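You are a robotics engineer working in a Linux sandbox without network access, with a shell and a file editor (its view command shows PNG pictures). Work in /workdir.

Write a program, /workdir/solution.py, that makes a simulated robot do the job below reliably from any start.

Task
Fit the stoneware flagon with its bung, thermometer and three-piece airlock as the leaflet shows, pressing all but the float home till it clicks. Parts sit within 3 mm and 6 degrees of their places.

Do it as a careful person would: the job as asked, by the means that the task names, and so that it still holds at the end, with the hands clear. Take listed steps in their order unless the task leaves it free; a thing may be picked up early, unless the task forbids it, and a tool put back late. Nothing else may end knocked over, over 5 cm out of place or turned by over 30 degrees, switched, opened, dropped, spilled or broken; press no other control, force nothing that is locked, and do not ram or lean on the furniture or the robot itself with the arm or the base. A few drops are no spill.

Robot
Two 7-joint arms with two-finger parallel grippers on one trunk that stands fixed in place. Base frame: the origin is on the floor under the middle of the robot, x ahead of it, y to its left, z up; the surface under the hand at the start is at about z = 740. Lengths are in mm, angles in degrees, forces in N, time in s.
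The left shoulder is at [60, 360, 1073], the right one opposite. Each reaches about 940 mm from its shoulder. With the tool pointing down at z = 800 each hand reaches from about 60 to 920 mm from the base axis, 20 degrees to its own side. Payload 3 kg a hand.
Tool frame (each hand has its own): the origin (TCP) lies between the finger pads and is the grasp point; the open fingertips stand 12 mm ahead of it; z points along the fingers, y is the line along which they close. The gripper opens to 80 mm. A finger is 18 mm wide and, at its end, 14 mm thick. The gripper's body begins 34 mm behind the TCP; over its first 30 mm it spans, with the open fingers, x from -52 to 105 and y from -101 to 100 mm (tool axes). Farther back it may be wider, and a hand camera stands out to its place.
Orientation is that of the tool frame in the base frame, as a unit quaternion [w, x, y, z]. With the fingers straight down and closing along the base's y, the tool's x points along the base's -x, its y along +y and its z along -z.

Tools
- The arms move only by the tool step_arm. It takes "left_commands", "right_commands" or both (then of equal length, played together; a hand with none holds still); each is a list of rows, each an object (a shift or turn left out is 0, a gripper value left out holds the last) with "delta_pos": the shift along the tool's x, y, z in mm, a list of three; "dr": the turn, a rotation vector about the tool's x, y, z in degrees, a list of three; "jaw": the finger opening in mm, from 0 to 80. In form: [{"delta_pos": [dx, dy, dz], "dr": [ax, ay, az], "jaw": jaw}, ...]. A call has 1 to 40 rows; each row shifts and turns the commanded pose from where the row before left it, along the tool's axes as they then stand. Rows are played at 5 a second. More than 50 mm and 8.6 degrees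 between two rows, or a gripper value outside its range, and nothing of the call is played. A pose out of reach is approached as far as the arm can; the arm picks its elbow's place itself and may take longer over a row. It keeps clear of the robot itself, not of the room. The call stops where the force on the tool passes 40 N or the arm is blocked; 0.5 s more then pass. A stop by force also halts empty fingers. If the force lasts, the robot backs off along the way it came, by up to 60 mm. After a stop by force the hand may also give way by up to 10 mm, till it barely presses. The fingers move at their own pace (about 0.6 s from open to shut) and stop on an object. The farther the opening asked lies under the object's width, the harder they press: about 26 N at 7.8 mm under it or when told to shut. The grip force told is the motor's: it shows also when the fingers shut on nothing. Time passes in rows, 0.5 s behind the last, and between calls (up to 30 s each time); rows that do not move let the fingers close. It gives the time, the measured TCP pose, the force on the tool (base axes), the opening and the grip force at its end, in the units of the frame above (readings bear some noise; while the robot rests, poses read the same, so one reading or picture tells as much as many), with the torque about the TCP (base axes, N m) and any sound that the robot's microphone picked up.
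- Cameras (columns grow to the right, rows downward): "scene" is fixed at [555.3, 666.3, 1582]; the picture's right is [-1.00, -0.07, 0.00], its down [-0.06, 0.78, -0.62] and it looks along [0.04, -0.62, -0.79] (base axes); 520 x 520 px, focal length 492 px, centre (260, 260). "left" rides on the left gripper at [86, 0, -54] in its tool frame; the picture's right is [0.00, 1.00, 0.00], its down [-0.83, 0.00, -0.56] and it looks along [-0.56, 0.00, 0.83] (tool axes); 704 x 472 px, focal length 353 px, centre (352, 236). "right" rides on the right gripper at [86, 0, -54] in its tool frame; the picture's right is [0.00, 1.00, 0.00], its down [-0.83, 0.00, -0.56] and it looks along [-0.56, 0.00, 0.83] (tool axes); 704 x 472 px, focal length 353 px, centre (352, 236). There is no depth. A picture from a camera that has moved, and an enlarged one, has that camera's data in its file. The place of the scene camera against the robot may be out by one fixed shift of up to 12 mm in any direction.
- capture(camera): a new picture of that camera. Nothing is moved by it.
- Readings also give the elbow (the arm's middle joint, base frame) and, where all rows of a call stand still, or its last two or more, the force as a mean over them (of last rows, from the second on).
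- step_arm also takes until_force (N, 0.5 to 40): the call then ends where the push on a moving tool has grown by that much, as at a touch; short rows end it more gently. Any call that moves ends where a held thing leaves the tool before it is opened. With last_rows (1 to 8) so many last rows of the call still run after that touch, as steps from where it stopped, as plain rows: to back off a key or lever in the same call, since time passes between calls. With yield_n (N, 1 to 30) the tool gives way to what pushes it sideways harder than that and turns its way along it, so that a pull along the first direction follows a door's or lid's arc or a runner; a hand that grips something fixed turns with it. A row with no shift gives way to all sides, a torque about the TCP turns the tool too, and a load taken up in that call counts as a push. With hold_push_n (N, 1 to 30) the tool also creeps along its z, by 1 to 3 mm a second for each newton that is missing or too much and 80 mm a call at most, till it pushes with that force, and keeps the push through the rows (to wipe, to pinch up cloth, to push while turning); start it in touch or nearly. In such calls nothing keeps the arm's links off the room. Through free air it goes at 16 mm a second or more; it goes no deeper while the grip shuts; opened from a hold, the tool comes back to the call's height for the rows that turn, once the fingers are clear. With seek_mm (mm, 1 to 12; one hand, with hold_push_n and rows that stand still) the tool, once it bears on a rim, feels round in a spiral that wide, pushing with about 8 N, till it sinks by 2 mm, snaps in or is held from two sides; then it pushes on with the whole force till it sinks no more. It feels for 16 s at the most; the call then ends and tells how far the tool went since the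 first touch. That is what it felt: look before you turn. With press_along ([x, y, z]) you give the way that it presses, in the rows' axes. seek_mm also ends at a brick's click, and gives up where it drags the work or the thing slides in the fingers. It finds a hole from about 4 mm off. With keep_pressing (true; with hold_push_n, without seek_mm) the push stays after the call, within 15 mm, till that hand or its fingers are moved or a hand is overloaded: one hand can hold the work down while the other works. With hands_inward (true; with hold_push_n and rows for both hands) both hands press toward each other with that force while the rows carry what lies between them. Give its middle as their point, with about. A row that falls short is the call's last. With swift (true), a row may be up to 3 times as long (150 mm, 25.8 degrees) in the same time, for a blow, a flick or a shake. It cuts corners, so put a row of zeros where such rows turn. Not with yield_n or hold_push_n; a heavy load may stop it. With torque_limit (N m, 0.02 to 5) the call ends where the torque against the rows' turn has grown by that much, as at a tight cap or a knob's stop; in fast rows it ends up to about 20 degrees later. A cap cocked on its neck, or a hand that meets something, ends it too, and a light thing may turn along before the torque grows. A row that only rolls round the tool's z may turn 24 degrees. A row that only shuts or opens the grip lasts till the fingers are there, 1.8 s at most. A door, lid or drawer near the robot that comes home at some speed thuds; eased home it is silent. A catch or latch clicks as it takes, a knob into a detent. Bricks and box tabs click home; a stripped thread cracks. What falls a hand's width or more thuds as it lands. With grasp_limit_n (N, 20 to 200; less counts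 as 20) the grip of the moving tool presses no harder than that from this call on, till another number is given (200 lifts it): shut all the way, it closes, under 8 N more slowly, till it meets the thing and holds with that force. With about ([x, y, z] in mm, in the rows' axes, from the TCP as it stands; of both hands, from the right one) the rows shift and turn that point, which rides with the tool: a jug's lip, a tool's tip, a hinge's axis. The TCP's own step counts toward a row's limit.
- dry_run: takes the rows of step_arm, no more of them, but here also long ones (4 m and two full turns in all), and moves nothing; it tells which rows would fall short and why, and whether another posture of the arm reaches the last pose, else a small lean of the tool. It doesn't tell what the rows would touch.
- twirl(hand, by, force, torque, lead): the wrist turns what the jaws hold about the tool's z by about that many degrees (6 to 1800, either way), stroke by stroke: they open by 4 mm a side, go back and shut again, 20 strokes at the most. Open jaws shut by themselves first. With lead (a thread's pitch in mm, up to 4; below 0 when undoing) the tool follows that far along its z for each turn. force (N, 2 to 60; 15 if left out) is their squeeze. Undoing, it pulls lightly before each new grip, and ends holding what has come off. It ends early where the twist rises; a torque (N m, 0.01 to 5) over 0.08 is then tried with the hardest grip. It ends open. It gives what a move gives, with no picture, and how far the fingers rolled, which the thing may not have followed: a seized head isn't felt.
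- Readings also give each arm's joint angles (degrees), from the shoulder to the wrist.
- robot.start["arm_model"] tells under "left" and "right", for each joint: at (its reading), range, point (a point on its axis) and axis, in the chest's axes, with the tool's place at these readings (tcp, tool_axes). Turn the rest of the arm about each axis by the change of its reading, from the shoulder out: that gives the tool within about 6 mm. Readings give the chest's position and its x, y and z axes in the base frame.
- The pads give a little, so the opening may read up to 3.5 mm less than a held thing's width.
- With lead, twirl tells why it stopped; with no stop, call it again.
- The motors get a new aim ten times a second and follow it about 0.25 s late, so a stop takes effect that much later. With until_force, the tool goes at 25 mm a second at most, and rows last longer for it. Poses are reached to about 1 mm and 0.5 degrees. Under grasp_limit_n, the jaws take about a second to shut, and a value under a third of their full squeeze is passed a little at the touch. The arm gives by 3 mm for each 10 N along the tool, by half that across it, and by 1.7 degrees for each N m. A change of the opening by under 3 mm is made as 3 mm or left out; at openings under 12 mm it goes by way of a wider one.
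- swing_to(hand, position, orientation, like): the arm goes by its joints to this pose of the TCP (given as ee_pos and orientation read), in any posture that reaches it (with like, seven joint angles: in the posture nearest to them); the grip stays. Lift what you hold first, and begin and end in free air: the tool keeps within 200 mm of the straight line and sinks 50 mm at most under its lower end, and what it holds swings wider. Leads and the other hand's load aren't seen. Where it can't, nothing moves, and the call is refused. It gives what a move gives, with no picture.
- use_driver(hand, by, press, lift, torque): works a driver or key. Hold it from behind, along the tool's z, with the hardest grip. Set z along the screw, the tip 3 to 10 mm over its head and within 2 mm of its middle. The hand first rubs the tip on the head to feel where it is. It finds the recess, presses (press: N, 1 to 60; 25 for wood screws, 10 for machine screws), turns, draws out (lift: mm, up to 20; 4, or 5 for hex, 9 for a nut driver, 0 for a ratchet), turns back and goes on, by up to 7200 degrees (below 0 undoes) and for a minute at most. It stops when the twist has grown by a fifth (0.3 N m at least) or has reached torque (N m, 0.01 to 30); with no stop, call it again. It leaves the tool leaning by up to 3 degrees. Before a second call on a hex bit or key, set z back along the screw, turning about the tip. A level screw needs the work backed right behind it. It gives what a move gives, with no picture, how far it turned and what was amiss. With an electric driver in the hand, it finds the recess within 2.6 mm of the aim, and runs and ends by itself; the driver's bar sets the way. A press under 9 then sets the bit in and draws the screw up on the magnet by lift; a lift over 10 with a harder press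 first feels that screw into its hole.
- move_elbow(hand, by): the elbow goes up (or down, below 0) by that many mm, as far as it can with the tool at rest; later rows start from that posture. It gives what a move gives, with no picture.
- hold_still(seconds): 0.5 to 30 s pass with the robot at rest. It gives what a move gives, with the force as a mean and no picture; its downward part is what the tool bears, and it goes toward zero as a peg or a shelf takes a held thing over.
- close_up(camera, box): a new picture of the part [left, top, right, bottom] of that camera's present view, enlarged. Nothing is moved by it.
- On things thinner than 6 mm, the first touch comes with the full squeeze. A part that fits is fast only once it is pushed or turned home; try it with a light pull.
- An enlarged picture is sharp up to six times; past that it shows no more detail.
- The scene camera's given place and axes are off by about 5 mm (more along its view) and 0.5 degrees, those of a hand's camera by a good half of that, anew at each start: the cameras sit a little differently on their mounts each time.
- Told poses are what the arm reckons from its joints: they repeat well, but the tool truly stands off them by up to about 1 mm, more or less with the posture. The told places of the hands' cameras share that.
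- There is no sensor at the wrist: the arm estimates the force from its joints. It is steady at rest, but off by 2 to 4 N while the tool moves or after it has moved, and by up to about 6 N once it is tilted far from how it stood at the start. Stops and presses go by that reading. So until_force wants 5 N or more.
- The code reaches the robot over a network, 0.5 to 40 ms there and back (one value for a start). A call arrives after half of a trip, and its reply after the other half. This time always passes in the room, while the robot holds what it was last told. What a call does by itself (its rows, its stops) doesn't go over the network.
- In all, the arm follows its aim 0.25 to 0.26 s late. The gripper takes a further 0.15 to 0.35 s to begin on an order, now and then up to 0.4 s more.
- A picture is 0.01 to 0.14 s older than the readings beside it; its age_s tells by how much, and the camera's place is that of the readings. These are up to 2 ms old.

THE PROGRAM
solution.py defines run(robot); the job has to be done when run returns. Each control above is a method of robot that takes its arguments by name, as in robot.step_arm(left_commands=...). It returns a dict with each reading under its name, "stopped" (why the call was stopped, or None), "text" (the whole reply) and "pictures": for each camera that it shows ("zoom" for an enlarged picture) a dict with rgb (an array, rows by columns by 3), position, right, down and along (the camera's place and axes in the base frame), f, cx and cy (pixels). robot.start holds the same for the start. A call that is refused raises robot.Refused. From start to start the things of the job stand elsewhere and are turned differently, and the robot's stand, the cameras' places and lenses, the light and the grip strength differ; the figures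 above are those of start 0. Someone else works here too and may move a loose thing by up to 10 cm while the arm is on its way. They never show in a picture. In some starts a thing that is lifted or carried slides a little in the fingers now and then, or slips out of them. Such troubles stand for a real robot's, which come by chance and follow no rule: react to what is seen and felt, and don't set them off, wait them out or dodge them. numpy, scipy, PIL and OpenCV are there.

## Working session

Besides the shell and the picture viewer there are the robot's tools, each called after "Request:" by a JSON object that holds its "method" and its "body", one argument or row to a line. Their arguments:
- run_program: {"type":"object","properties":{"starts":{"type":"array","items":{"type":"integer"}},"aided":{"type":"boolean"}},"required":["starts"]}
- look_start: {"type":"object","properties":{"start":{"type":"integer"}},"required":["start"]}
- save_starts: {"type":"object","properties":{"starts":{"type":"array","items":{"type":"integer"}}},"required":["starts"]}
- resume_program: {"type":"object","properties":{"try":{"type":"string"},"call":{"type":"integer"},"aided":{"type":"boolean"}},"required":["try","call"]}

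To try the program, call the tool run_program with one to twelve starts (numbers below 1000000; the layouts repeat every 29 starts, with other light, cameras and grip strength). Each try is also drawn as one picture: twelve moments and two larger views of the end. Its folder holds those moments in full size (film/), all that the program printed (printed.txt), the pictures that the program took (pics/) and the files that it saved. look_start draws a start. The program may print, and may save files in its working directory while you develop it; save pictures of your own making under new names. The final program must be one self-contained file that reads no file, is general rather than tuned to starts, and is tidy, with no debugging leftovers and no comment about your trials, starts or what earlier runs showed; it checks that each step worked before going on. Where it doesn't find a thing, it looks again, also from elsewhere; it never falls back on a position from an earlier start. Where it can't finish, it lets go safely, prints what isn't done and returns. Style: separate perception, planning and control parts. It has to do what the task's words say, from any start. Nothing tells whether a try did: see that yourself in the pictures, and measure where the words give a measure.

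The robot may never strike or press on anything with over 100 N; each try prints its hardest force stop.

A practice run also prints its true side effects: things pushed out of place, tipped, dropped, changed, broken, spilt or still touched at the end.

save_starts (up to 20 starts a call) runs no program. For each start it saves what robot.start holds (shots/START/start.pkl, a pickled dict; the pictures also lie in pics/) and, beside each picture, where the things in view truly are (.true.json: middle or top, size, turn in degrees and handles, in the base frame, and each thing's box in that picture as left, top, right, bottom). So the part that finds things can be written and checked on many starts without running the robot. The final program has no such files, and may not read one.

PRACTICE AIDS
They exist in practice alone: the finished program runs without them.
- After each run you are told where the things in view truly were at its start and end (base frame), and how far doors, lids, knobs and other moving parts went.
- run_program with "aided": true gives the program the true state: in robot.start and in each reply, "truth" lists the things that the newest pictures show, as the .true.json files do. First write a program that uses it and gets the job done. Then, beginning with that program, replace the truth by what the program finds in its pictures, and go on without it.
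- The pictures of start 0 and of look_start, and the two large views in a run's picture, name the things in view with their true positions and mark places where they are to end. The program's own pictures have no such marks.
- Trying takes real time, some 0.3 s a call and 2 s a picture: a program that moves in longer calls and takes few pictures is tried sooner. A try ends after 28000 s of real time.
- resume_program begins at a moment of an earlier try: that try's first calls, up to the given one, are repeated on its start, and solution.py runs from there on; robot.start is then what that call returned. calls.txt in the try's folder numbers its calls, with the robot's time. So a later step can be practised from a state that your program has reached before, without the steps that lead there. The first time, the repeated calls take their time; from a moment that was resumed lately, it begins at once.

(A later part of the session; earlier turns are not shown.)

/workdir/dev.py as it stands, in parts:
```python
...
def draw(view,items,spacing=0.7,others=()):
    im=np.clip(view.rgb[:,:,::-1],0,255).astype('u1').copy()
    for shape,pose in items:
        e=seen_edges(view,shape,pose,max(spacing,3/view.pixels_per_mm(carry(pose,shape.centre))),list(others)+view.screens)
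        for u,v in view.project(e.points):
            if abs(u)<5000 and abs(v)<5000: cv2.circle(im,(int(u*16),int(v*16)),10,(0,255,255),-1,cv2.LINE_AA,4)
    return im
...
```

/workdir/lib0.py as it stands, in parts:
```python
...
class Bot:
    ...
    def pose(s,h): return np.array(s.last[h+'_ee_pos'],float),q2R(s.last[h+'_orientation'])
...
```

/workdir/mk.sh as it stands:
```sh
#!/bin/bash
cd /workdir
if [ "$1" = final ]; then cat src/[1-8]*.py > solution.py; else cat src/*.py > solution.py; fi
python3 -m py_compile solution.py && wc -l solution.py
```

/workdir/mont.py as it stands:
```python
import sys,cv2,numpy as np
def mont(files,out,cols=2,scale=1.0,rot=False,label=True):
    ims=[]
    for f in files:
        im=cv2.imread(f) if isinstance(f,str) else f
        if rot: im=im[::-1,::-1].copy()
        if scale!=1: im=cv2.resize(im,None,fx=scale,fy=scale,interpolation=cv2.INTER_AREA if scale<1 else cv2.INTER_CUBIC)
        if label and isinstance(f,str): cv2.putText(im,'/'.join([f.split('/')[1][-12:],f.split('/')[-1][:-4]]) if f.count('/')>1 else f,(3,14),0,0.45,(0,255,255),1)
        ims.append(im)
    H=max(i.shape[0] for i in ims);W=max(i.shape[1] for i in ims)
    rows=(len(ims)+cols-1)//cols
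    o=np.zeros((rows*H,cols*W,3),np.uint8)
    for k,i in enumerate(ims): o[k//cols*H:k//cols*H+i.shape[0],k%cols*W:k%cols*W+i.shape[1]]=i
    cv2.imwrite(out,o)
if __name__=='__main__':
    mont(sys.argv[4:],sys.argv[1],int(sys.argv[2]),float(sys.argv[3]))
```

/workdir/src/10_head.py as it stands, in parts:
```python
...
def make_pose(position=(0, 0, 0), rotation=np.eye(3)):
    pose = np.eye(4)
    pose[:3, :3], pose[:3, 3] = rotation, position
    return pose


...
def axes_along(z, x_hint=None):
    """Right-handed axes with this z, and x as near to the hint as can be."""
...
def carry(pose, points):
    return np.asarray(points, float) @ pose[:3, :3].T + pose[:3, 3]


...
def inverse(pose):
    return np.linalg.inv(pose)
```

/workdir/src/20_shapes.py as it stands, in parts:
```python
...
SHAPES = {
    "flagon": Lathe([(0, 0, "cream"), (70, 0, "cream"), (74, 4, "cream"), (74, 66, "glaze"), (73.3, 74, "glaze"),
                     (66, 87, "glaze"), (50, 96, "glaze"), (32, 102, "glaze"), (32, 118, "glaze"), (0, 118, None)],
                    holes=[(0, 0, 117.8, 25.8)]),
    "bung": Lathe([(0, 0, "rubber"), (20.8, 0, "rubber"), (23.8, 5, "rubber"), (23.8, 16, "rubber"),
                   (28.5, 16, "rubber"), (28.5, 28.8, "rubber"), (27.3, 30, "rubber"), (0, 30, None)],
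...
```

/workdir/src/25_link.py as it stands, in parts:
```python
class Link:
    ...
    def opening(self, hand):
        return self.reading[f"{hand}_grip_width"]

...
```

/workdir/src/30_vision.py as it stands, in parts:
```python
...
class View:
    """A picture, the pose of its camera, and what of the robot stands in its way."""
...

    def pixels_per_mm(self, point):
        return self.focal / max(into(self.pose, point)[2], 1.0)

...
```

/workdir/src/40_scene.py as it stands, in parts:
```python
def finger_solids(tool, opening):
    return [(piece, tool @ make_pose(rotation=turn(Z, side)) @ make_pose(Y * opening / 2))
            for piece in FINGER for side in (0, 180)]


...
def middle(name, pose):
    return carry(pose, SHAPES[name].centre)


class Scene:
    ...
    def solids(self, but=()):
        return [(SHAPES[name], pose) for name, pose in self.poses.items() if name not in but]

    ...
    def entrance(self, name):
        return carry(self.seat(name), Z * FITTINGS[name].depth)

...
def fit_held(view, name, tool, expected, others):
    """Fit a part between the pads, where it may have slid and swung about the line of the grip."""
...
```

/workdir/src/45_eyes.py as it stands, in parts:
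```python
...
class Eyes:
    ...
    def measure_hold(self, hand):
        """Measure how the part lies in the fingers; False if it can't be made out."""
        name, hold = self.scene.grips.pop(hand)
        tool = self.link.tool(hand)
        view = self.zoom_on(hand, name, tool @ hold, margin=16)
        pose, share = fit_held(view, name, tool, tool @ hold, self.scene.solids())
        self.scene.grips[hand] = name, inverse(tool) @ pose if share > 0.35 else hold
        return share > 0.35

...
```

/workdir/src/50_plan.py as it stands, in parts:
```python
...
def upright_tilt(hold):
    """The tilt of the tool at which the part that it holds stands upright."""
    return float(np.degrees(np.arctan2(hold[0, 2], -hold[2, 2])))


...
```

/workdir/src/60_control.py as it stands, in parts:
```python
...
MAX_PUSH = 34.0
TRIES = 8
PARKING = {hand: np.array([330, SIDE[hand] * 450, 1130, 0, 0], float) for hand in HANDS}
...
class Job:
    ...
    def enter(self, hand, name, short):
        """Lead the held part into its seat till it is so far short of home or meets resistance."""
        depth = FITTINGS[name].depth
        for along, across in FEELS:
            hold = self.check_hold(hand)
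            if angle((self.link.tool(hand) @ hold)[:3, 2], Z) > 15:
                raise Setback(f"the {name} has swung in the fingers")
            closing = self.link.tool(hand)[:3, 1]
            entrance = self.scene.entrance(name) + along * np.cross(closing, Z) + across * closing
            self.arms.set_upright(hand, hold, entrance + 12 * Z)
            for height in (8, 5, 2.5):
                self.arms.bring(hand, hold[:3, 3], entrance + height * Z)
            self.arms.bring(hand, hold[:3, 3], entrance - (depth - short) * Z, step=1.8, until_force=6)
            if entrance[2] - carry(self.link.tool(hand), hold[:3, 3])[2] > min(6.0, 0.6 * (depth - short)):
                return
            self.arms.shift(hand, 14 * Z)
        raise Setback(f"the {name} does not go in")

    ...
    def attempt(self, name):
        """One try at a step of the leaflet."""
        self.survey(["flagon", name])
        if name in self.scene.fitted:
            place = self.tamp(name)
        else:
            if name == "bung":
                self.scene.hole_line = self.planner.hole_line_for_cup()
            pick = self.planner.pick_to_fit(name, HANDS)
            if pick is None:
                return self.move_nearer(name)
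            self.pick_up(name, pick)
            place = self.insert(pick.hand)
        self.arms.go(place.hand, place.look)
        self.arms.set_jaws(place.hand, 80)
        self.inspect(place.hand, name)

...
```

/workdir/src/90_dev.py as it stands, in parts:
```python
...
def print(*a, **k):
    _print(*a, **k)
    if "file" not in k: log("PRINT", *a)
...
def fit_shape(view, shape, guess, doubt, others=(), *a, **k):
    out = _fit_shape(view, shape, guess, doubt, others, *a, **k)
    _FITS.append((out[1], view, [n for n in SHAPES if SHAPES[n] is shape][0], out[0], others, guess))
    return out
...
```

Request:
{"method": "run_program", "body": {
  "starts": [3],
  "aided": true
}}

```text
start 3: the program ran to its end; ended at 942 s after 615 calls; force stops 0; side effects: none; picture: runs/015_start3/film.png
truly, at the start (base frame, mm): stoneware flagon middle [498.0, 5.0, 799.0], turned -89.0 degrees; airlock float middle [787.0, 136.0, 759.0], turned 161.0 degrees; two-hole bung middle [691.0, 85.0, 755.0], turned 112.0 degrees; thermometer middle [671.0, -217.0, 800.0], turned -73.0 degrees; airlock cup middle [546.0, -260.0, 756.0], turned 20.0 degrees; airlock cap middle [566.0, 250.0, 747.0], turned 115.0 degrees; oak block middle [660.0, -182.0, 758.0], turned -73.0 degrees; leaflet middle [941.0, 123.0, 873.0], turned -87.0 degrees
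truly, at the end (base frame, mm): stoneware flagon middle [493.0, 3.0, 799.0], turned -88.0 degrees; airlock float middle [787.0, 136.0, 759.0], turned 161.0 degrees; two-hole bung middle [490.0, 2.0, 868.0], turned -119.0 degrees; thermometer middle [671.0, -217.0, 800.0], turned -73.0 degrees; airlock cup middle [546.0, -260.0, 756.0], turned 20.0 degrees; airlock cap middle [566.0, 250.0, 747.0], turned 115.0 degrees
bung: not found: bung
bung: not found: bung
bung: not found: bung
bung: not found: bung
bung: not found: bung
bung: not found: bung
bung: not found: bung
Not fitted: bung, thermometer, cup, float, cap
```

```bash
cd /workdir && head -150 runs/015_start3/log.txt | cut -c1-260
```

```text
[1 t3]   step l 13 [ 329.8  449.6 1130.2] F [-0.3 -0.6  1.2] w 80.0 J [ -4 -53 -11 153  -9  79  -9] 
[2 t6]   step r 10 [ 329.6 -449.7 1129.5] F [ 1.1  0.4 -3.2] w 80.0 J [ -8 -52  -8 153  -7  79 -12] 
[3 t6]   dry 2 every row is in reach
[4 t8]   step l 10 [ 429.6  220.3 1129.2] F [-0.2  1.4  0.8] w 80.0 J [  8 -30  11 139   6  70  16] 
[5 t9]   step l 2 [ 429.7  219.9 1100.2] F [0.3 0.4 1.7] w 80.0 J [  8 -29  12 142   6  66  16] 
[6 t11]   step l 3 [ 429.9  219.8 1100. ] F [0.9 0.1 2. ] w 20.5 J [  8 -29  12 142   6  66  16] 
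[9 t13]   step l 3 [ 429.9  219.8 1100.1] F [0.9 0.1 2.1] w 80.0 J [  8 -29  12 142   6  66  16] 
[11 t13] calibrate ('left',) True
[13 t13] search leaflet True shares [1.0] [960.7 124.7 828.3]  
[14 t13] search flagon True shares [0.61] [499.6   3.9 799. ] ERR [ 1.6 -1.1  0. ] tilt 0.0/0 
[15 t13] search block True shares [0.99] [ 662.9 -184.6  758. ]  
[16 t13] search bung True shares [0.85, 0.46, 0.16] [692.5  84.3 755. ] ERR [ 1.5 -0.7  0. ] tilt 0.0/0 
[17 t13] search cap True shares [0.85, 0.3, 0.37] [566.4 248.7 746.5] ERR [ 0.4 -1.3 -0.5] tilt 0.0/0 
[18 t13] search thermometer False shares [0.3] [ 767.8 -348.   745.6] ERR [  96.8 -131.   -54.4] tilt 88.2/2 
[21 t13] search cup False shares [0.2, 0.21, 0.09] [1081.4  380.6  756.1] ERR [535.4 640.6   0.1] tilt 90.5/90 
[24 t13] search float False shares [0.21, 0.2, 0.35, 0.34, 0.36, 0.34, 0.35, 0.35, 0.21, 0.22, 0.17, 0.21, 0.22, 0.19] [780.8 704.4 759. ] ERR [ -6.2 568.4   0. ] tilt 180.0/0 
[25 t23]   step l 2 [ 429.8  220.1 1130.5] F [-1.   0.5  0.6] w 80.0 J [  8 -30  11 139   6  71  16] 
[26 t25]   step l 10 [ 330.6  450.  1129.3] F [ 1.1 -0.6  1. ] w 80.0 J [ -4 -52 -11 153  -9  79 -10] 
[27 t25]   dry 2 every row is in reach
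[28 t28]   step r 10 [ 430.5 -219.7 1130.1] F [ 1.4 -1.5 -0.6] w 80.0 J [  4 -30  14 139   8  71  14] 
[29 t29]   step r 3 [ 429.7 -220.1 1100. ] F [ 0.4 -1.7 -0.2] w 80.0 J [  4 -29  15 143   8  66  14] 
[30 t31]   step r 3 [ 429.8 -220.1 1100. ] F [ 0.5 -1.4 -0.1] w 19.8 J [  4 -29  15 143   8  66  14] 
[33 t33]   step r 3 [ 429.8 -220.1 1100. ] F [ 0.4 -1.5 -0.2] w 80.0 J [  4 -29  15 143   8  66  14] 
[35 t33] calibrate ('right',) True
[37 t33] search thermometer True shares [0.82] [ 668.4 -216.4  800.4] ERR [-2.6  0.6  0.4] tilt 2.0/2 
[38 t33] search cup True shares [0.96] [ 545.1 -259.6  754.9] ERR [-0.9  0.4 -1.1] tilt 89.4/90 
[39 t33] search float True shares [0.91, 0.96, 0.97, 0.92, 0.71, 0.84] [782.2 135.8 759. ] ERR [-4.8 -0.2 -0. ] tilt 0.0/0 
[40 t40]   step r 3 [ 429.8 -220.8 1130.4] F [ 1.6 -1.5  1.3] w 80.0 J [  4 -30  14 139   8  70  14] 
[41 t42]   step r 10 [ 329.8 -449.7 1130. ] F [-0.1 -0.7  1. ] w 80.0 J [ -7 -52  -8 153  -7  79 -11] 
[41 t42] PLAN hole_line_for_cup () [-0.7 -0.7 -0. ] 0.5s
[42 t42]   dry 10 every row is in reach
[42 t42] PLAN pick_to_fit ('bung', ('left', 'right')) (np.float64(1.7), 'left', array([ 692.5,   84.3,  769.5, -105. ,    0. ]), 'theta', 0, 'short', 0.0) 0.8s
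[43 t48]   step l 22 [ 692.3   85.9 1128.7] F [-2.   2.4  1.1] w 80.0 J [ 24  25   0  75   0  80 -82] 
[44 t50]   step l 9 [692.8  86.9 890.9] F [-0.6  0.3  1.9] w 80.0 J [ 24  36  -1  93   1  50 -82] 
[45 t51]   step l 3 [692.7  86.9 892. ] F [-0.7  0.1  1.3] w 76.9 J [ 24  36  -1  93   1  51 -82] 
[47 t51] confirm bung True shares [0.97] [690.5  85.5 755. ] ERR [-0.5  0.5  0. ] tilt 0.0/0 
[48 t52]   step l 2 [691.3  85.3 892. ] F [0.  1.1 0.8] w 76.9 J [ 24  36  -1  94   1  50 -82] 
[49 t54]   step l 4 [690.2  84.5 804.5] F [0.  0.3 1.9] w 76.9 J [ 24  45   0  93   0  42 -82] 
[50 t56]   step l 3 [691.4  86.1 771.7] F [-0.8  1.3  2. ] w 76.9 J [ 24  48  -1  92   2  40 -83] 
[51 t56] confirm bung True shares [0.87] [690.5  85.2 755.1] ERR [-0.5  0.2  0.1] tilt 0.0/0 
[52 t56]   step l 1 [689.7  84.9 769.6] F [-0.3  1.3  2.3] w 76.9 J [ 25  48  -1  92   2  39 -83] 
[53 t59]   step l 3 [690.   85.  770.3] F [-1.   1.3  2. ] w 48.0 J [ 25  48  -1  92   2  39 -82] 
[54 t60]   step l 3 [689.2  85.2 799.7] F [ 1.   0.4 -1. ] w 48.0 J [ 24  45  -1  94   2  41 -82] 
[55 t60] measure_hold bung True shares [0.4, 0.42, 0.24, 0.37, 0.25] [686.4  75.8 777. ] ERR [ -2.6 -10.2  -7. ] tilt 7.9/0 pad [ 5.9 -3.7 35.8] tip [-11.6  -0.5  37.6] tilt 7.6 roll 0.4
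[56 t60]   dry 5 every row is in reach
[56 t60] PLAN place_held ('left',) (np.float64(1.7), 'left', array([493.1,   2.7, 880.8,  15. ,   7.6]), 'theta', 8, 'short', 0) 0.6s
[57 t64]   step l 11 [ 689.6   84.8 1001.9] F [-0.5 -0.1 -1.5] w 48.0 J [ 24  28   0  90   0  62 -81] 
[58 t69]   step l 25 [ 554.3   18.5 1002.1] F [-0.1  1.   0.1] w 48.0 J [ 44  16 -12 107  10  63  42] 
[60 t69] confirm flagon True shares [0.54] [499.1   4.3 799. ] ERR [ 1.1 -0.7  0. ] tilt 0.0/0 
[61 t69] measure_hold bung True shares [0.37, 0.38, 0.31, 0.31, 0.32] [561.4  19.7 978.4] ERR [10.4  1.7 -8.6] tilt 0.1/8 pad [-5.4  5.4 35.7] tip [-12.4  -0.8  37.3] tilt 7.9 roll 0.1
[62 t71]   step l 4 [ 491.2    2.7 1001.8] F [1.5 1.4 0. ] w 48.0 J [ 47   9 -10 117   9  59  48] 
[63 t73]   step l 5 [493.    3.4 916.9] F [-0.6  1.2  1.3] w 48.0 J [ 49  17 -11 120  12  49  44] 
[64 t73] measure_hold bung True shares [0.39, 0.2, 0.42, 0.32, 0.38] [499.7   4.9 892.9] ERR [ 9.7  1.9 -9.1] tilt 0.2/8 pad [-5.4  4.9 36. ] tip [-12.1  -0.4  37.7] tilt 7.8 roll -0.0
[65 t74]   step l 2 [491.6   3.  908.8] F [-1.7  0.8  1.7] w 48.0 J [ 49  17 -11 121  13  47  44] 
[66 t75]   step l 1 [492.6   2.8 905.1] F [0.  0.5 1.3] w 48.0 J [ 49  18 -11 121  14  47  44] 
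[67 t76]   step l 1 [492.6   4.1 901.9] F [-1.6 -0.1  1.8] w 49.6 J [ 49  18 -11 121  14  46  43] 
[68 t77]   step l 1 [492.    2.6 899.2] F [0.  0.5 0.8] w 56.1 J [ 49  18 -11 121  14  46  43] 
[69 t79]   step l 11 [492.4   3.  888. ] F [-0.5  0.8  2.6] w 56.1 J [ 48  19 -10 121  14  45  43] ["stopped in row 10 (left hand): the force on the tool changed by as much as was asked; the commanded pose now lies on the row's line, as far along as t"]
[70 t80]   step l 1 [492.5   3.  888. ] F [-1.2  0.8  5.1] w 56.1 J [ 48  19 -10 121  14  45  43] 
[71 t81]   step l 1 [492.5   3.1 888. ] F [-2.1  1.3  7.4] w 56.1 J [ 48  19 -10 121  14  45  43] 
[72 t81]   step l 1 [492.6   3.2 887.9] F [-2.8  1.9  9.6] w 56.1 J [ 48  19 -10 121  14  45  43] 
[73 t82]   step l 1 [492.7   3.2 887.8] F [-3.4  2.6 11.8] w 56.1 J [ 48  19 -10 121  15  45  42] 
[74 t83]   step l 1 [492.9   3.3 887.8] F [-5.2  3.8 16.3] w 56.1 J [ 48  20 -10 121  15  45  42] 
[75 t84]   step l 1 [493.3   3.5 887.5] F [-3.9  2.4 17. ] w 56.1 J [ 48  20 -10 121  15  45  42] 
[76 t84]   step l 1 [493.7   3.5 887.5] F [-4.   7.6 21.1] w 56.1 J [ 48  20 -10 121  15  45  42] 
[77 t85]   step l 1 [494.3   3.9 887.2] F [-5.2  6.6 22.1] w 56.1 J [ 48  20 -10 121  15  45  42] 
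[78 t86]   step l 1 [494.8   3.7 886.9] F [-4.   8.9 23.8] w 56.1 J [ 48  20 -10 121  15  45  42] 
[79 t86]   step l 1 [495.6   4.  886.6] F [-4.7 10.9 25.7] w 56.1 J [ 48  20 -10 121  15  45  42] 
[80 t87]   step l 1 [496.3   4.2 886.5] F [-3.8 10.7 27.5] w 56.1 J [ 48  20 -10 121  15  44  42] 
[81 t88]   step l 1 [497.2   4.6 885.9] F [ 0.6  9.7 26.8] w 56.1 J [ 48  20 -10 121  15  44  42] 
[82 t88]   step l 1 [499.1   5.2 884. ] F [ 6.5  9.5 23.1] w 56.1 J [ 48  20 -10 121  15  44  42] 
[83 t89]   step l 1 [499.5   5.3 883.5] F [ 8.5 10.5 24.9] w 56.1 J [ 48  20 -10 121  15  44  42] 
[84 t90]   step l 1 [500.3   5.7 882.7] F [ 8.7 10.5 25.6] w 56.1 J [ 48  20 -10 121  15  44  42] 
[85 t91]   step l 1 [501.    6.  881.4] F [10.5 10.4 25.3] w 56.1 J [ 48  21 -10 121  15  44  42] 
[86 t91]   step l 1 [500.5   5.9 879.3] F [11.6 10.  25.2] w 56.1 J [ 48  21 -10 121  15  43  42] 
[87 t92]   step l 1 [500.5   5.9 879.3] F [ 9.6 10.3 27.4] w 56.1 J [ 48  21 -10 121  15  43  42] 
[88 t93]   step l 1 [500.4   5.9 879.2] F [ 8.8 11.  29.5] w 56.1 J [ 48  21 -10 121  15  43  42] 
[89 t94]   step l 1 [500.4   5.8 879.1] F [ 7.7 11.7 31.7] w 56.1 J [ 48  21 -10 121  15  43  42] 
[90 t94]   step l 1 [500.3   5.8 878.9] F [ 6.7 12.4 33.8] w 56.1 J [ 48  21 -10 121  15  43  42] 
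[91 t95]   step l 1 [500.1   5.5 877.5] F [ 5.9 12.5 34.1] w 56.1 J [ 48  21 -10 121  15  43  42] 
[92 t97]   step l 6 [493.6   3.3 879. ] F [2.6 2.4 0.7] w 56.1 J [ 48  21 -10 121  14  44  43] 
[93 t98]   step l 3 [493.2   2.3 878.9] F [1.2 1.  1.3] w 67.0 J [ 48  21 -10 121  14  44  43] 
[94 t100]   step l 5 [492.7   2.4 918.9] F [-0.2  0.7 -0.5] w 67.0 J [ 48  16 -10 121  12  48  44] 
[95 t101]   step l 4 [ 493.1    2.7 1001.4] F [-0.1  0.2 -1.1] w 67.0 J [ 48   9 -11 117   9  59  48] 
[96 t102]   step l 4 [ 553.6   17.9 1001.2] F [0.  1.1 0.4] w 67.0 J [ 44  16 -12 107  10  63  43] 
[97 t104]   step l 3 [ 553.5   18.1 1001.7] F [-0.3  0.4  0.5] w 80.0 J [ 44  16 -12 107  10  63  43] 
[98 t104] in_seat bung False shares [0.12, 0.14, 0.09, 0.11] [498.9   4.3 861.9] ERR [ 8.9  2.3 -6.1] tilt 2.0/38 off seat [ 0.3 -0.   4.9]
[99 t106]   step l 6 [ 552.7   18.5 1130.3] F [-0.9  0.2 -0.5] w 80.0 J [ 44  11 -12  95   8  80  45] 
[100 t110]   step l 18 [ 331.5  450.8 1126.5] F [ 0.3 -1.1  1.7] w 80.0 J [ 23 -60 -30 152 -26  85   9] 
[101 t111]   step l 2 [ 330.   450.1 1130.4] F [-0.8  0.2  0.1] w 80.0 J [ 22 -61 -30 152 -26  86   9] 
[102 t111]   dry 2 every row is in reach
[103 t114]   step l 10 [ 429.6  219.  1129.6] F [-0.7  1.8  0.4] w 80.0 J [ 40 -30 -16 138  -8  71  28] 
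[104 t114]   step l 2 [ 430.   220.2 1099.5] F [0.2 1.2 1.9] w 80.0 J [ 41 -30 -18 143 -10  66  29] 
[106 t116]   step l 3 [ 429.5  220.3 1130.3] F [-0.1 -0.6 -0.1] w 80.0 J [ 40 -31 -17 139  -9  71  29] 
[107 t118]   step l 10 [ 330.   449.7 1129.2] F [ 1.  -1.4  1. ] w 80.0 J [ 22 -61 -30 152 -25  86   9] 
[108 t118]   dry 2 every row is in reach
[109 t121]   step r 10 [ 430.1 -219.9 1130.1] F [-0.2 -0.5  1.5] w 80.0 J [  4 -30  14 139   7  71  14] 
[110 t122]   step r 3 [ 430.3 -220.  1100.1] F [ 0.8 -0.7  1. ] w 80.0 J [  4 -29  14 142   8  66  14] 
[112 t123]   step r 2 [ 429.9 -220.2 1130.3] F [-0.8 -0.3 -1.6] w 80.0 J [  4 -30  14 139   8  71  14] 
[113 t126]   step r 10 [ 329.9 -449.9 1130.4] F [ 0.3 -0.5 -1.9] w 80.0 J [ -7 -52  -9 153  -7  79 -11] 
[114 t126]   dry 3 every row is in reach
[115 t129]   step l 15 [ 641.1  331.2 1128.6] F [-0.8  0.6  0.8] w 80.0 J [ 55  11 -54 101  -1  76 -68] 
[116 t130]   step l 2 [ 639.4  330.4 1100.7] F [-0.9 -0.2  1.7] w 80.0 J [ 57  12 -56 105   1  72 -68] 
[118 t132]   step l 2 [ 639.3  330.1 1129.8] F [-0.9 -0.7  0.1] w 80.0 J [ 57  10 -56 102   0  76 -68] 
[119 t135]   step l 15 [ 330.8  451.7 1130. ] F [ 0.1 -0.1  0.9] w 80.0 J [ 23 -61 -30 151 -26  86   9] 
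[120 t135]   dry 3 every row is in reach
[121 t138]   step r 15 [ 641.6 -331.7 1131.5] F [-1.2  0.1 -0.3] w 80.0 J [ 12   6  -7 101  -9  77 -62] 
[122 t140]   step r 3 [ 638.8 -330.3 1100.1] F [-0.6 -1.3 -1.5] w 80.0 J [ 12   7  -6 105  -8  73 -62] 
[124 t141]   step r 2 [ 640.2 -330.1 1129.7] F [-2.  -0.4 -0.6] w 80.0 J [ 12   6  -6 101  -8  77 -62] 
[125 t144]   step r 15 [ 329.7 -451.3 1131. ] F [1.  1.  1.9] w 80.0 J [ -7 -52  -9 153  -7  79 -12] 
[126 t144]   dry 2 every row is in reach
[127 t147]   step l 10 [ 421.   199.6 1129.6] F [0.7 1.9 1.8] w 80.0 J [ 45  -8 -25 117   8 104  21] 
[128 t148]   step l 2 [ 419.8  200.5 1100.1] F [1.3 0.3 1.3] w 80.0 J [ 44  -7 -25 120   9  99  19] 
[130 t149]   step l 2 [ 419.8  200.3 1130.3] F [ 1.7  0.1 -0.4] w 80.0 J [ 44  -8 -24 117   8 103  20] 
[131 t151]   step l 10 [ 331.5  451.3 1129.4] F [ 0.3 -0.9  0.8] w 80.0 J [ 24 -61 -30 151 -26  86   9] 
[132 t151]   dry 2 every row is in reach
[133 t154]   step r 10 [ 419.9 -200.  1130.1] F [ 0.8 -0.3 -0.8] w 80.0 J [  5  -8  12 117  12 104  17] 
[134 t155]   step r 3 [ 420.6 -200.6 1100.4] F [-2.1  1.  -0.5] w 80.0 J [  5  -6  12 120  11 100  16] 
[136 t156]   step r 2 [ 420.5 -200.5 1130.3] F [-0.5  2.  -1.7] w 80.0 J [  5  -7  12 116  12 105  16] 
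[137 t159]   step r 10 [ 329.6 -450.8 1129.2] F [ 1.2 -2.4 -0.5] w 80.0 J [ -7 -52  -9 153  -7  79 -12] 
[138 t159]   dry 2 every row is in reach
[139 t163]   step l 18 [ 702.   101.1 1129.6] F [-0.7 -0.5  0.4] w 80.0 J [ 37  40 -28  54  17 100  -5] 
[140 t164]   step l 2 [ 699.8  100.  1111.1] F [-0.1 -0.2  1.3] w 80.0 J [ 39  38 -28  60  16  96  -5] 
[142 t165]   step l 2 [ 700.1   99.8 1128.9] F [-1.   1.   0.9] w 80.0 J [ 38  39 -28  56  16  99  -5] 
[143 t169]   step l 18 [ 331.1  452.2 1129.4] F [-0.4  0.4  1.3] w 80.0 J [ 25 -62 -32 151 -27  87  10] 
[144 t170]   step l 2 [ 330.2  450.1 1131. ] F [-0.2 -0.5  0.4] w 80.0 J [ 25 -62 -31 152 -27  87  11] 
[145 t170]   dry 2 every row is in reach
[146 t174]   step r 18 [ 700.9 -101.7 1128.6] F [-1.   0.2 -2.1] w 80.0 J [15 37 11 56 -6 98  5] 
[147 t175]   step r 2 [ 700.5 -100.  1111. ] F [-1.4 -0.2 -1.6] w 80.0 J [15 36 11 60 -6 95  5] 
[149 t176]   step r 2 [ 700.4  -99.9 1129.5] F [ 1.  -0.4 -1.8] w 80.0 J [15 37 11 55 -6 99  5] 
[150 t180]   step r 18 [ 329.8 -450.1 1129.7] F [ 0.3 -0.5 -1.4] w 80.0 J [ -7 -52  -8 153  -7  79 -11] 
[151 t180]   dry 2 every row is in reach
[152 t184]   step l 11 [ 619.4  419.9 1130.8] F [ 0.4  1.  -0.5] w 80.0 J [ 34  12 -48  96  16  89  24] 
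[153 t186]   step l 3 [ 621.   419.4 1099.7] F [0.1 1.3 0.5] w 80.0 J [ 34  14 -47 100  16  85  23] 
[155 t187]   step l 3 [ 620.5  419.3 1129.9] F [-0.2  1.5 -0.3] w 80.0 J [ 33  12 -47  96  16  89  24] 
[156 t190]   step l 11 [ 330.3  451.  1130.3] F [0.8 0.1 1. ] w 80.0 J [ 26 -62 -31 151 -28  87  11] 
[157 t190]   dry 2 every row is in reach
[158 t192]   step r 11 [ 619.3 -420.7 1129.6] F [ 1.2 -0.7 -0.6] w 80.0 J [-7  9 -2 97  8 87 30] 
[159 t193]   step r 2 [ 619.8 -420.3 1101.1] F [0.3 1.  0.7] w 80.0 J [ -7   9  -2 100   8  83  29] 
[161 t194]   step r 2 [ 620.1 -419.8 1128.9] F [ 0.4  0.2 -1. ] w 80.0 J [-7  9 -2 97  8 87 30] 
[162 t197]   step r 11 [ 329.8 -448.3 1130.8] F [ 0.3 -0.3  0.4] w 80.0 J [ -7 -52  -8 153  -7  79 -11] 
[163 t197]   dry 4 every row is in reach
[164 t204]   step l 30 [ 740.3  250.7 1132.5] F [-2.1  1.4  1.1] w 80.0 J [ 138  -35 -109   88  -47   74 -116] 
[165 t205]   step l 3 [ 739.5  250.1 1100.8] F [-1.9 -0.7  2.8] w 80.0 J [ 138  -36 -111   91  -48   70 -114] 
[166 t205] forget cap
[167 t206]   step l 2 [ 740.2  249.9 1129.6] F [-0.4  0.2  1.3] w 80.0 J [ 139  -35 -110   88  -47   73 -116] 
[168 t212]   step l 30 [ 329.   449.1 1131.8] F [0.5 0.7 0.6] w 80.0 J [ 26 -62 -31 151 -27  88  12] 
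[169 t212]   dry 4 every row is in reach
[170 t219]   step r 31 [ 740.1 -250.1 1132.3] F [ 0.3  0.4 -2.4] w 80.0 J [  16   17   -6   91   -9   61 -135] 
[171 t220]   step r 3 [ 739.7 -250.2 1099.5] F [-0.7 -1.8  0.4] w 80.0 J [  16   18   -5   94  -10   57 -135] 
```

View /workdir/runs/015_start3/film.png

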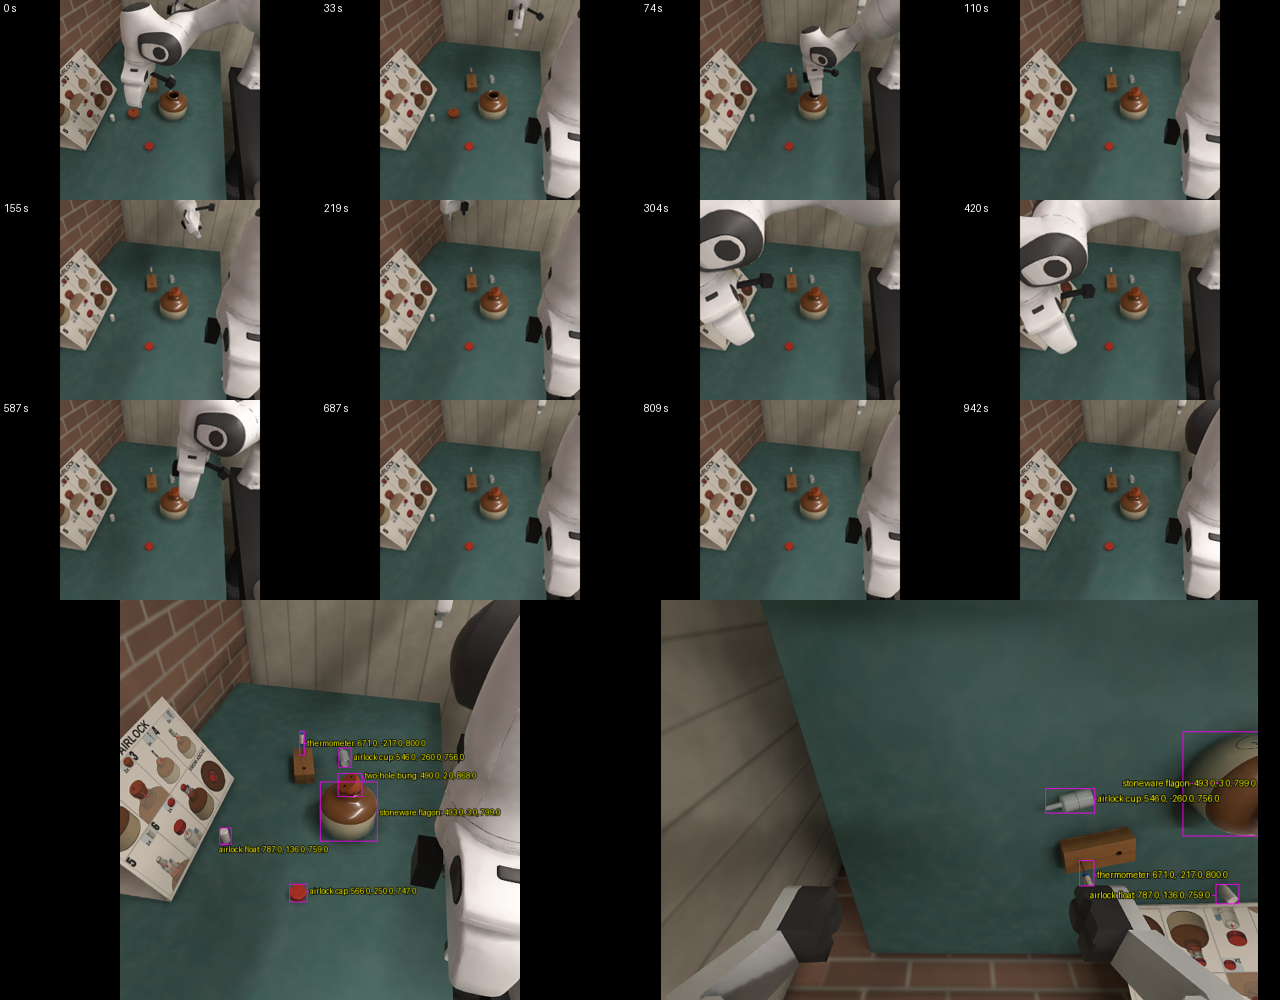

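```bash
cd /workdir/runs/015_start3 && ls | head -40 | tr '\n' ' ' && python3 ../../mont.py ../../v/m.png 3 0.8 o0047_bung.jpg o0051_bung.jpg o0055_bung.jpg o0060_flagon.jpg o0061_bung.jpg o0064_bung.jpg o0098_bung.jpg
```

```text
calls.txt film film.png log.txt o0013_leaflet.jpg o0014_flagon.jpg o0015_block.jpg o0016_bung.jpg o0017_cap.jpg o0018_thermometer.jpg o0021_cup.jpg o0024_float.jpg o0037_thermometer.jpg o0038_cup.jpg o0039_float.jpg o0047_bung.jpg o0051_bung.jpg o0055_bung.jpg o0060_flagon.jpg o0061_bung.jpg o0064_bung.jpg o0098_bung.jpg o0179_bung.jpg o0180_cap.jpg o0253_cap.jpg o0326_cap.jpg o0399_cap.jpg o0473_cap.jpg o0547_cap.jpg pics printed.txt solution.py v0047.pkl v0051.pkl v0055.pkl v0060.pkl v0061.pkl v0064.pkl v0098.pkl 
```

View /workdir/v/m.png

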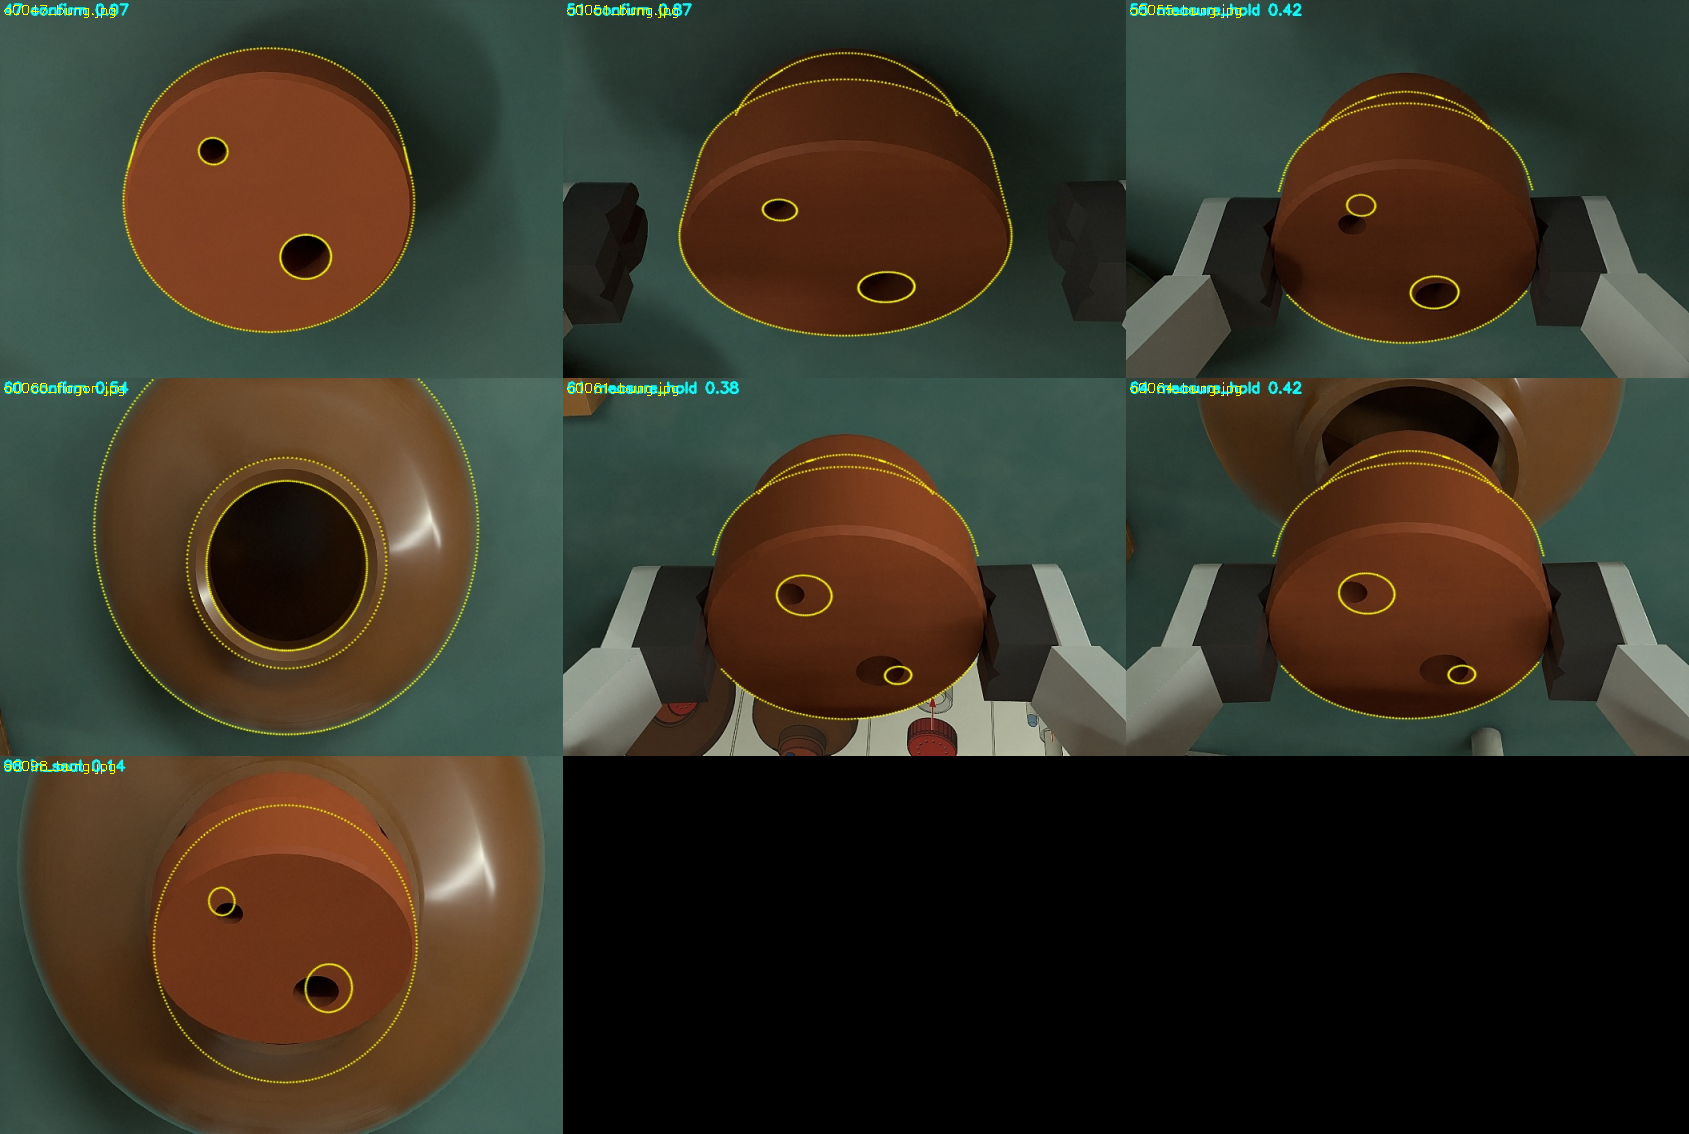

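```bash
cd /workdir && cat >> dev.py <<'E'

def load_view(path):
    d=pickle.load(open(path,'rb'))
    rgb=cv2.imdecode(d['png'],1)
    v=View(dict(rgb=rgb,f=d['f'],cx=d['centre'][0]+.5,cy=d['centre'][1]+.5),d['pose'],d['gains'],finger_solids(d['tool'],d['opening']))
    return d,v
E
cat > t16.py <<'E'
from dev import *
ims=[]
for n in (55,61,64):
    d,v=load_view(f'runs/015_start3/v{n:04d}.pkl')
    tool=d['tool']; 
    if n==55: exp=inverse(tool)@d['guess']
    for s in (0.84,0.86,0.88,0.9):
      for bul in (1.0,1.03,1.06):
        d,v=load_view(f'runs/015_start3/v{n:04d}.pkl')
        # world points -> squashed points
        c=exp[:3,3]*[1,0,1]
        S=tool@make_pose(c)@np.diag([bul,s,1,1])@make_pose(-c)@inverse(tool)
        M=inverse(v.pose)@S
        v.pose=make_pose(inverse(M)[:3,3],M[:3,:3].T); v.eye=v.pose[:3,3]
        v.screens=finger_solids(tool,d['opening']/s)
        p,sh=fit_shape(v,SHAPES['bung'],tool@exp,(0.5,4,4,8,1.5,8),[],3.0,axes_along((tool@exp)[:3,2],tool[:3,1]))
        h=inverse(tool)@p
        print(n,s,bul,round(sh,2),h[:3,3],round(upright_tilt(h),1),exp[:3,3],middle('bung',p)-d['truth']['bung']['centre'])
        if s==0.86 and n==55: cv2.imwrite(f'v/q{bul}.png',draw(v,[(SHAPES['bung'],p)]))
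E
python3 t16.py; python3 mont.py v/m.png 3 0.8 v/q1.0.png v/q1.03.png v/q1.06.png
```

```text
55 0.84 1.0 0.82 [ 3.36 -0.49 29.08] -0.9 [ 0.5   0.   30.15] [0.62 2.25 1.6 ]
55 0.84 1.03 0.8 [ 2.98 -0.52 29.43] -1.5 [ 0.5   0.   30.15] [0.48 1.73 1.25]
55 0.84 1.06 0.71 [ 2.27 -0.6  30.  ] -2.0 [ 0.5   0.   30.15] [0.22 0.92 0.68]
55 0.86 1.0 0.82 [ 1.04 -0.47 30.3 ] -0.2 [ 0.5   0.   30.15] [0.07 0.16 0.39]
55 0.86 1.03 0.77 [ 2.05 -0.47 29.98] -1.3 [ 0.5   0.   30.15] [0.3  0.86 0.71]
55 0.86 1.06 0.82 [ 1.22 -0.57 30.6 ] -1.7 [ 0.5   0.   30.15] [-0.01 -0.04  0.08]
55 0.88 1.0 0.74 [-0.77 -0.48 31.29] 0.3 [ 0.5   0.   30.15] [-0.36 -1.46 -0.59]
55 0.88 1.03 0.85 [-0.85 -0.49 31.54] -0.4 [ 0.5   0.   30.15] [-0.42 -1.72 -0.83]
55 0.88 1.06 0.81 [-1.   -0.51 31.84] -1.1 [ 0.5   0.   30.15] [-0.51 -2.04 -1.13]
55 0.9 1.0 0.65 [-2.98 -0.48 32.46] 0.9 [ 0.5   0.   30.15] [-0.9  -3.45 -1.75]
55 0.9 1.03 0.71 [-2.52 -0.5  32.47] 0.0 [ 0.5   0.   30.15] [-0.83 -3.23 -1.76]
55 0.9 1.06 0.82 [-2.54 -0.51 32.72] -0.7 [ 0.5   0.   30.15] [-0.88 -3.42 -2.01]
61 0.84 1.0 0.81 [ 2.81 -0.79 28.77] -0.6 [ 0.5   0.   30.15] [-0.92 -1.29  1.82]
61 0.84 1.03 0.79 [ 2.51 -0.78 29.08] -1.2 [ 0.5   0.   30.15] [-0.53 -1.15  1.45]
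61 0.84 1.06 0.61 [ 2.45 -0.73 29.04] -3.1 [ 0.5   0.   30.15] [-0.03 -0.92  1.4 ]
61 0.86 1.0 0.76 [ 0.48 -0.78 29.99] 0.0 [ 0.5   0.   30.15] [ 0.99 -0.78  0.32]
61 0.86 1.03 0.75 [ 1.52 -0.78 29.66] -1.0 [ 0.5   0.   30.15] [ 0.3  -0.95  0.75]
61 0.86 1.06 0.82 [ 0.69 -0.83 30.28] -1.5 [ 0.5   0.   30.15] [ 1.12 -0.75  0.01]
61 0.88 1.0 0.52 [ 0.28 -0.49 30.29] 0.7 [ 0.5   0.   30.15] [ 0.82 -0.25  0.01]
61 0.88 1.03 0.74 [-1.43 -0.79 31.23] -0.1 [ 0.5   0.   30.15] [ 2.69 -0.33 -1.17]
61 0.88 1.06 0.69 [ 0.26 -0.8  30.6 ] -1.2 [ 0.5   0.   30.15] [ 1.44 -0.67 -0.37]
61 0.9 1.0 0.39 [-0.18 -0.71 31.01] 3.4 [ 0.5   0.   30.15] [ 0.59 -0.7  -0.68]
61 0.9 1.03 0.56 [-0.71 -0.37 31.1 ] 0.5 [ 0.5   0.   30.15] [ 1.67  0.21 -0.93]
61 0.9 1.06 0.62 [ 0.22 -0.87 30.68] -1.4 [ 0.5   0.   30.15] [ 1.52 -0.66 -0.46]
64 0.84 1.0 0.81 [ 2.93 -0.28 29.2 ] -0.6 [ 0.5   0.   30.15] [-1.48 -0.99  1.21]
64 0.84 1.03 0.8 [ 2.61 -0.27 29.51] -1.2 [ 0.5   0.   30.15] [-1.07 -0.85  0.83]
64 0.84 1.06 0.68 [ 2.64 -0.24 29.3 ] -3.7 [ 0.5   0.   30.15] [-0.46 -0.65  0.93]
64 0.86 1.0 0.78 [ 0.67 -0.29 30.38] -0.0 [ 0.5   0.   30.15] [ 0.38 -0.51 -0.24]
64 0.86 1.03 0.76 [ 1.72 -0.29 30.04] -1.1 [ 0.5   0.   30.15] [-0.32 -0.67  0.2 ]
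64 0.86 1.06 0.81 [ 0.95 -0.33 30.61] -1.5 [ 0.5   0.   30.15] [ 0.47 -0.49 -0.5 ]
64 0.88 1.0 0.73 [-1.09 -0.32 31.34] 0.5 [ 0.5   0.   30.15] [ 1.81 -0.16 -1.42]
64 0.88 1.03 0.75 [-1.23 -0.32 31.61] -0.2 [ 0.5   0.   30.15] [ 2.08 -0.07 -1.73]
64 0.88 1.06 0.75 [-1.33 -0.31 31.88] -0.9 [ 0.5   0.   30.15] [ 2.31  0.02 -2.04]
64 0.9 1.0 0.68 [-2.75 -0.35 32.23] 0.9 [ 0.5   0.   30.15] [ 3.19  0.17 -2.51]
64 0.9 1.03 0.71 [-2.76 -0.33 32.48] 0.3 [ 0.5   0.   30.15] [ 3.33  0.24 -2.78]
64 0.9 1.06 0.75 [-2.8  -0.34 32.72] -0.4 [ 0.5   0.   30.15] [ 3.51  0.31 -3.05]
```

View /workdir/v/m.png

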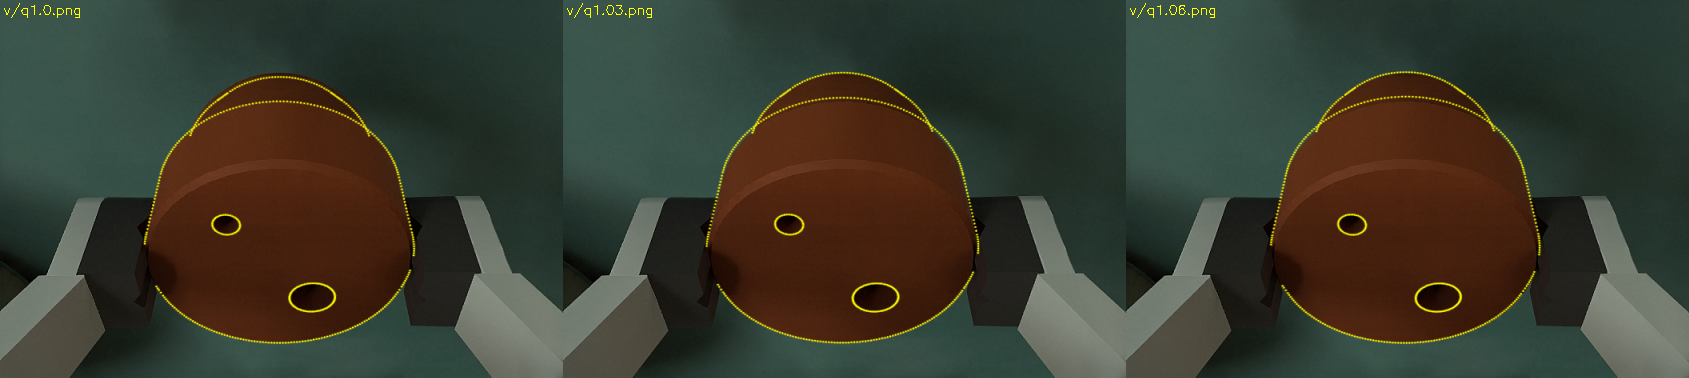

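```bash
cd /workdir && python3 - <<'E'
import pickle
for n in (51,55,61):
    d=pickle.load(open(f'runs/015_start3/v{n:04d}.pkl','rb')); print(d['truth']['bung'], d['opening'])
E
sed -n 60,75p runs/015_start3/calls.txt | cut -c1-200
```

```text
{'name': 'two-hole bung', 'centre': [691.0, 85.0, 755.0], 'size': [57.0, 57.0, 30.0], 'yaw': 112.0, 'tilt': 0, 'foot_top_z': [740.0, 770.0]} 76.9
{'name': 'two-hole bung', 'centre': [689.0, 86.0, 784.0], 'size': [57.0, 57.0, 30.0], 'yaw': 112.0, 'tilt': 0, 'foot_top_z': [769.0, 799.0]} 48.0
{'name': 'two-hole bung', 'centre': [551.0, 18.0, 987.0], 'size': [57.0, 57.0, 30.0], 'yaw': -128.0, 'tilt': 8, 'foot_top_z': [967.0, 1008.0]} 48.0
60 69.1 s close_up
61 69.2 s close_up
62 71.1 s step_arm
63 72.6 s step_arm
64 72.7 s close_up
65 74.2 s step_arm
66 74.9 s step_arm
67 75.6 s step_arm
68 76.8 s step_arm
69 79.3 s step_arm
70 80.0 s step_arm
71 80.7 s step_arm
72 81.4 s step_arm
73 82.1 s step_arm
74 82.8 s step_arm
75 83.5 s step_arm
```

```bash
cd /workdir && python3 - <<'E'
s=open('src/30_vision.py').read()
s=s.replace('''    def pixels_per_mm(self, point):''','''    def unsquash(self, tool, opening, width):
        """From now on, take shapes as squashed from this width to the opening of the fingers."""
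        squash = min(1.0, (opening + 1) / width)
        to_camera = inverse(self.pose) @ tool @ np.diag([1, squash, 1, 1]) @ inverse(tool)
        self.pose = make_pose(inverse(to_camera)[:3, 3], to_camera[:3, :3].T)
        self.eye, self.screens = self.pose[:3, 3], finger_solids(tool, opening / squash)

    def pixels_per_mm(self, point):''')
open('src/30_vision.py','w').write(s)
s=open('src/45_eyes.py').read()
s=s.replace('''        pose, share = fit_held(view, name, tool, tool @ hold, self.scene.solids())
''','''        if name == "bung":
            view.unsquash(tool, self.link.opening(hand), 2 * SHAPES[name].radius)
        pose, share = fit_held(view, name, tool, tool @ hold, self.scene.solids())
''')
s=s.replace("share > 0.35 else hold\n        return share > 0.35","share > 0.45 else hold\n        return share > 0.45")
open('src/45_eyes.py','w').write(s)
s=open('src/60_control.py').read()
s=s.replace("TRIES = 8","TRIES = 3")
s=s.replace("if entrance[2] - carry(self.link.tool(hand), hold[:3, 3])[2] > min(6.0, 0.6 * (depth - short)):","if entrance[2] - carry(self.link.tool(hand), hold[:3, 3])[2] > depth - short - 5:")
open('src/60_control.py','w').write(s)
E
./mk.sh
```

```text
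1655 solution.py
```

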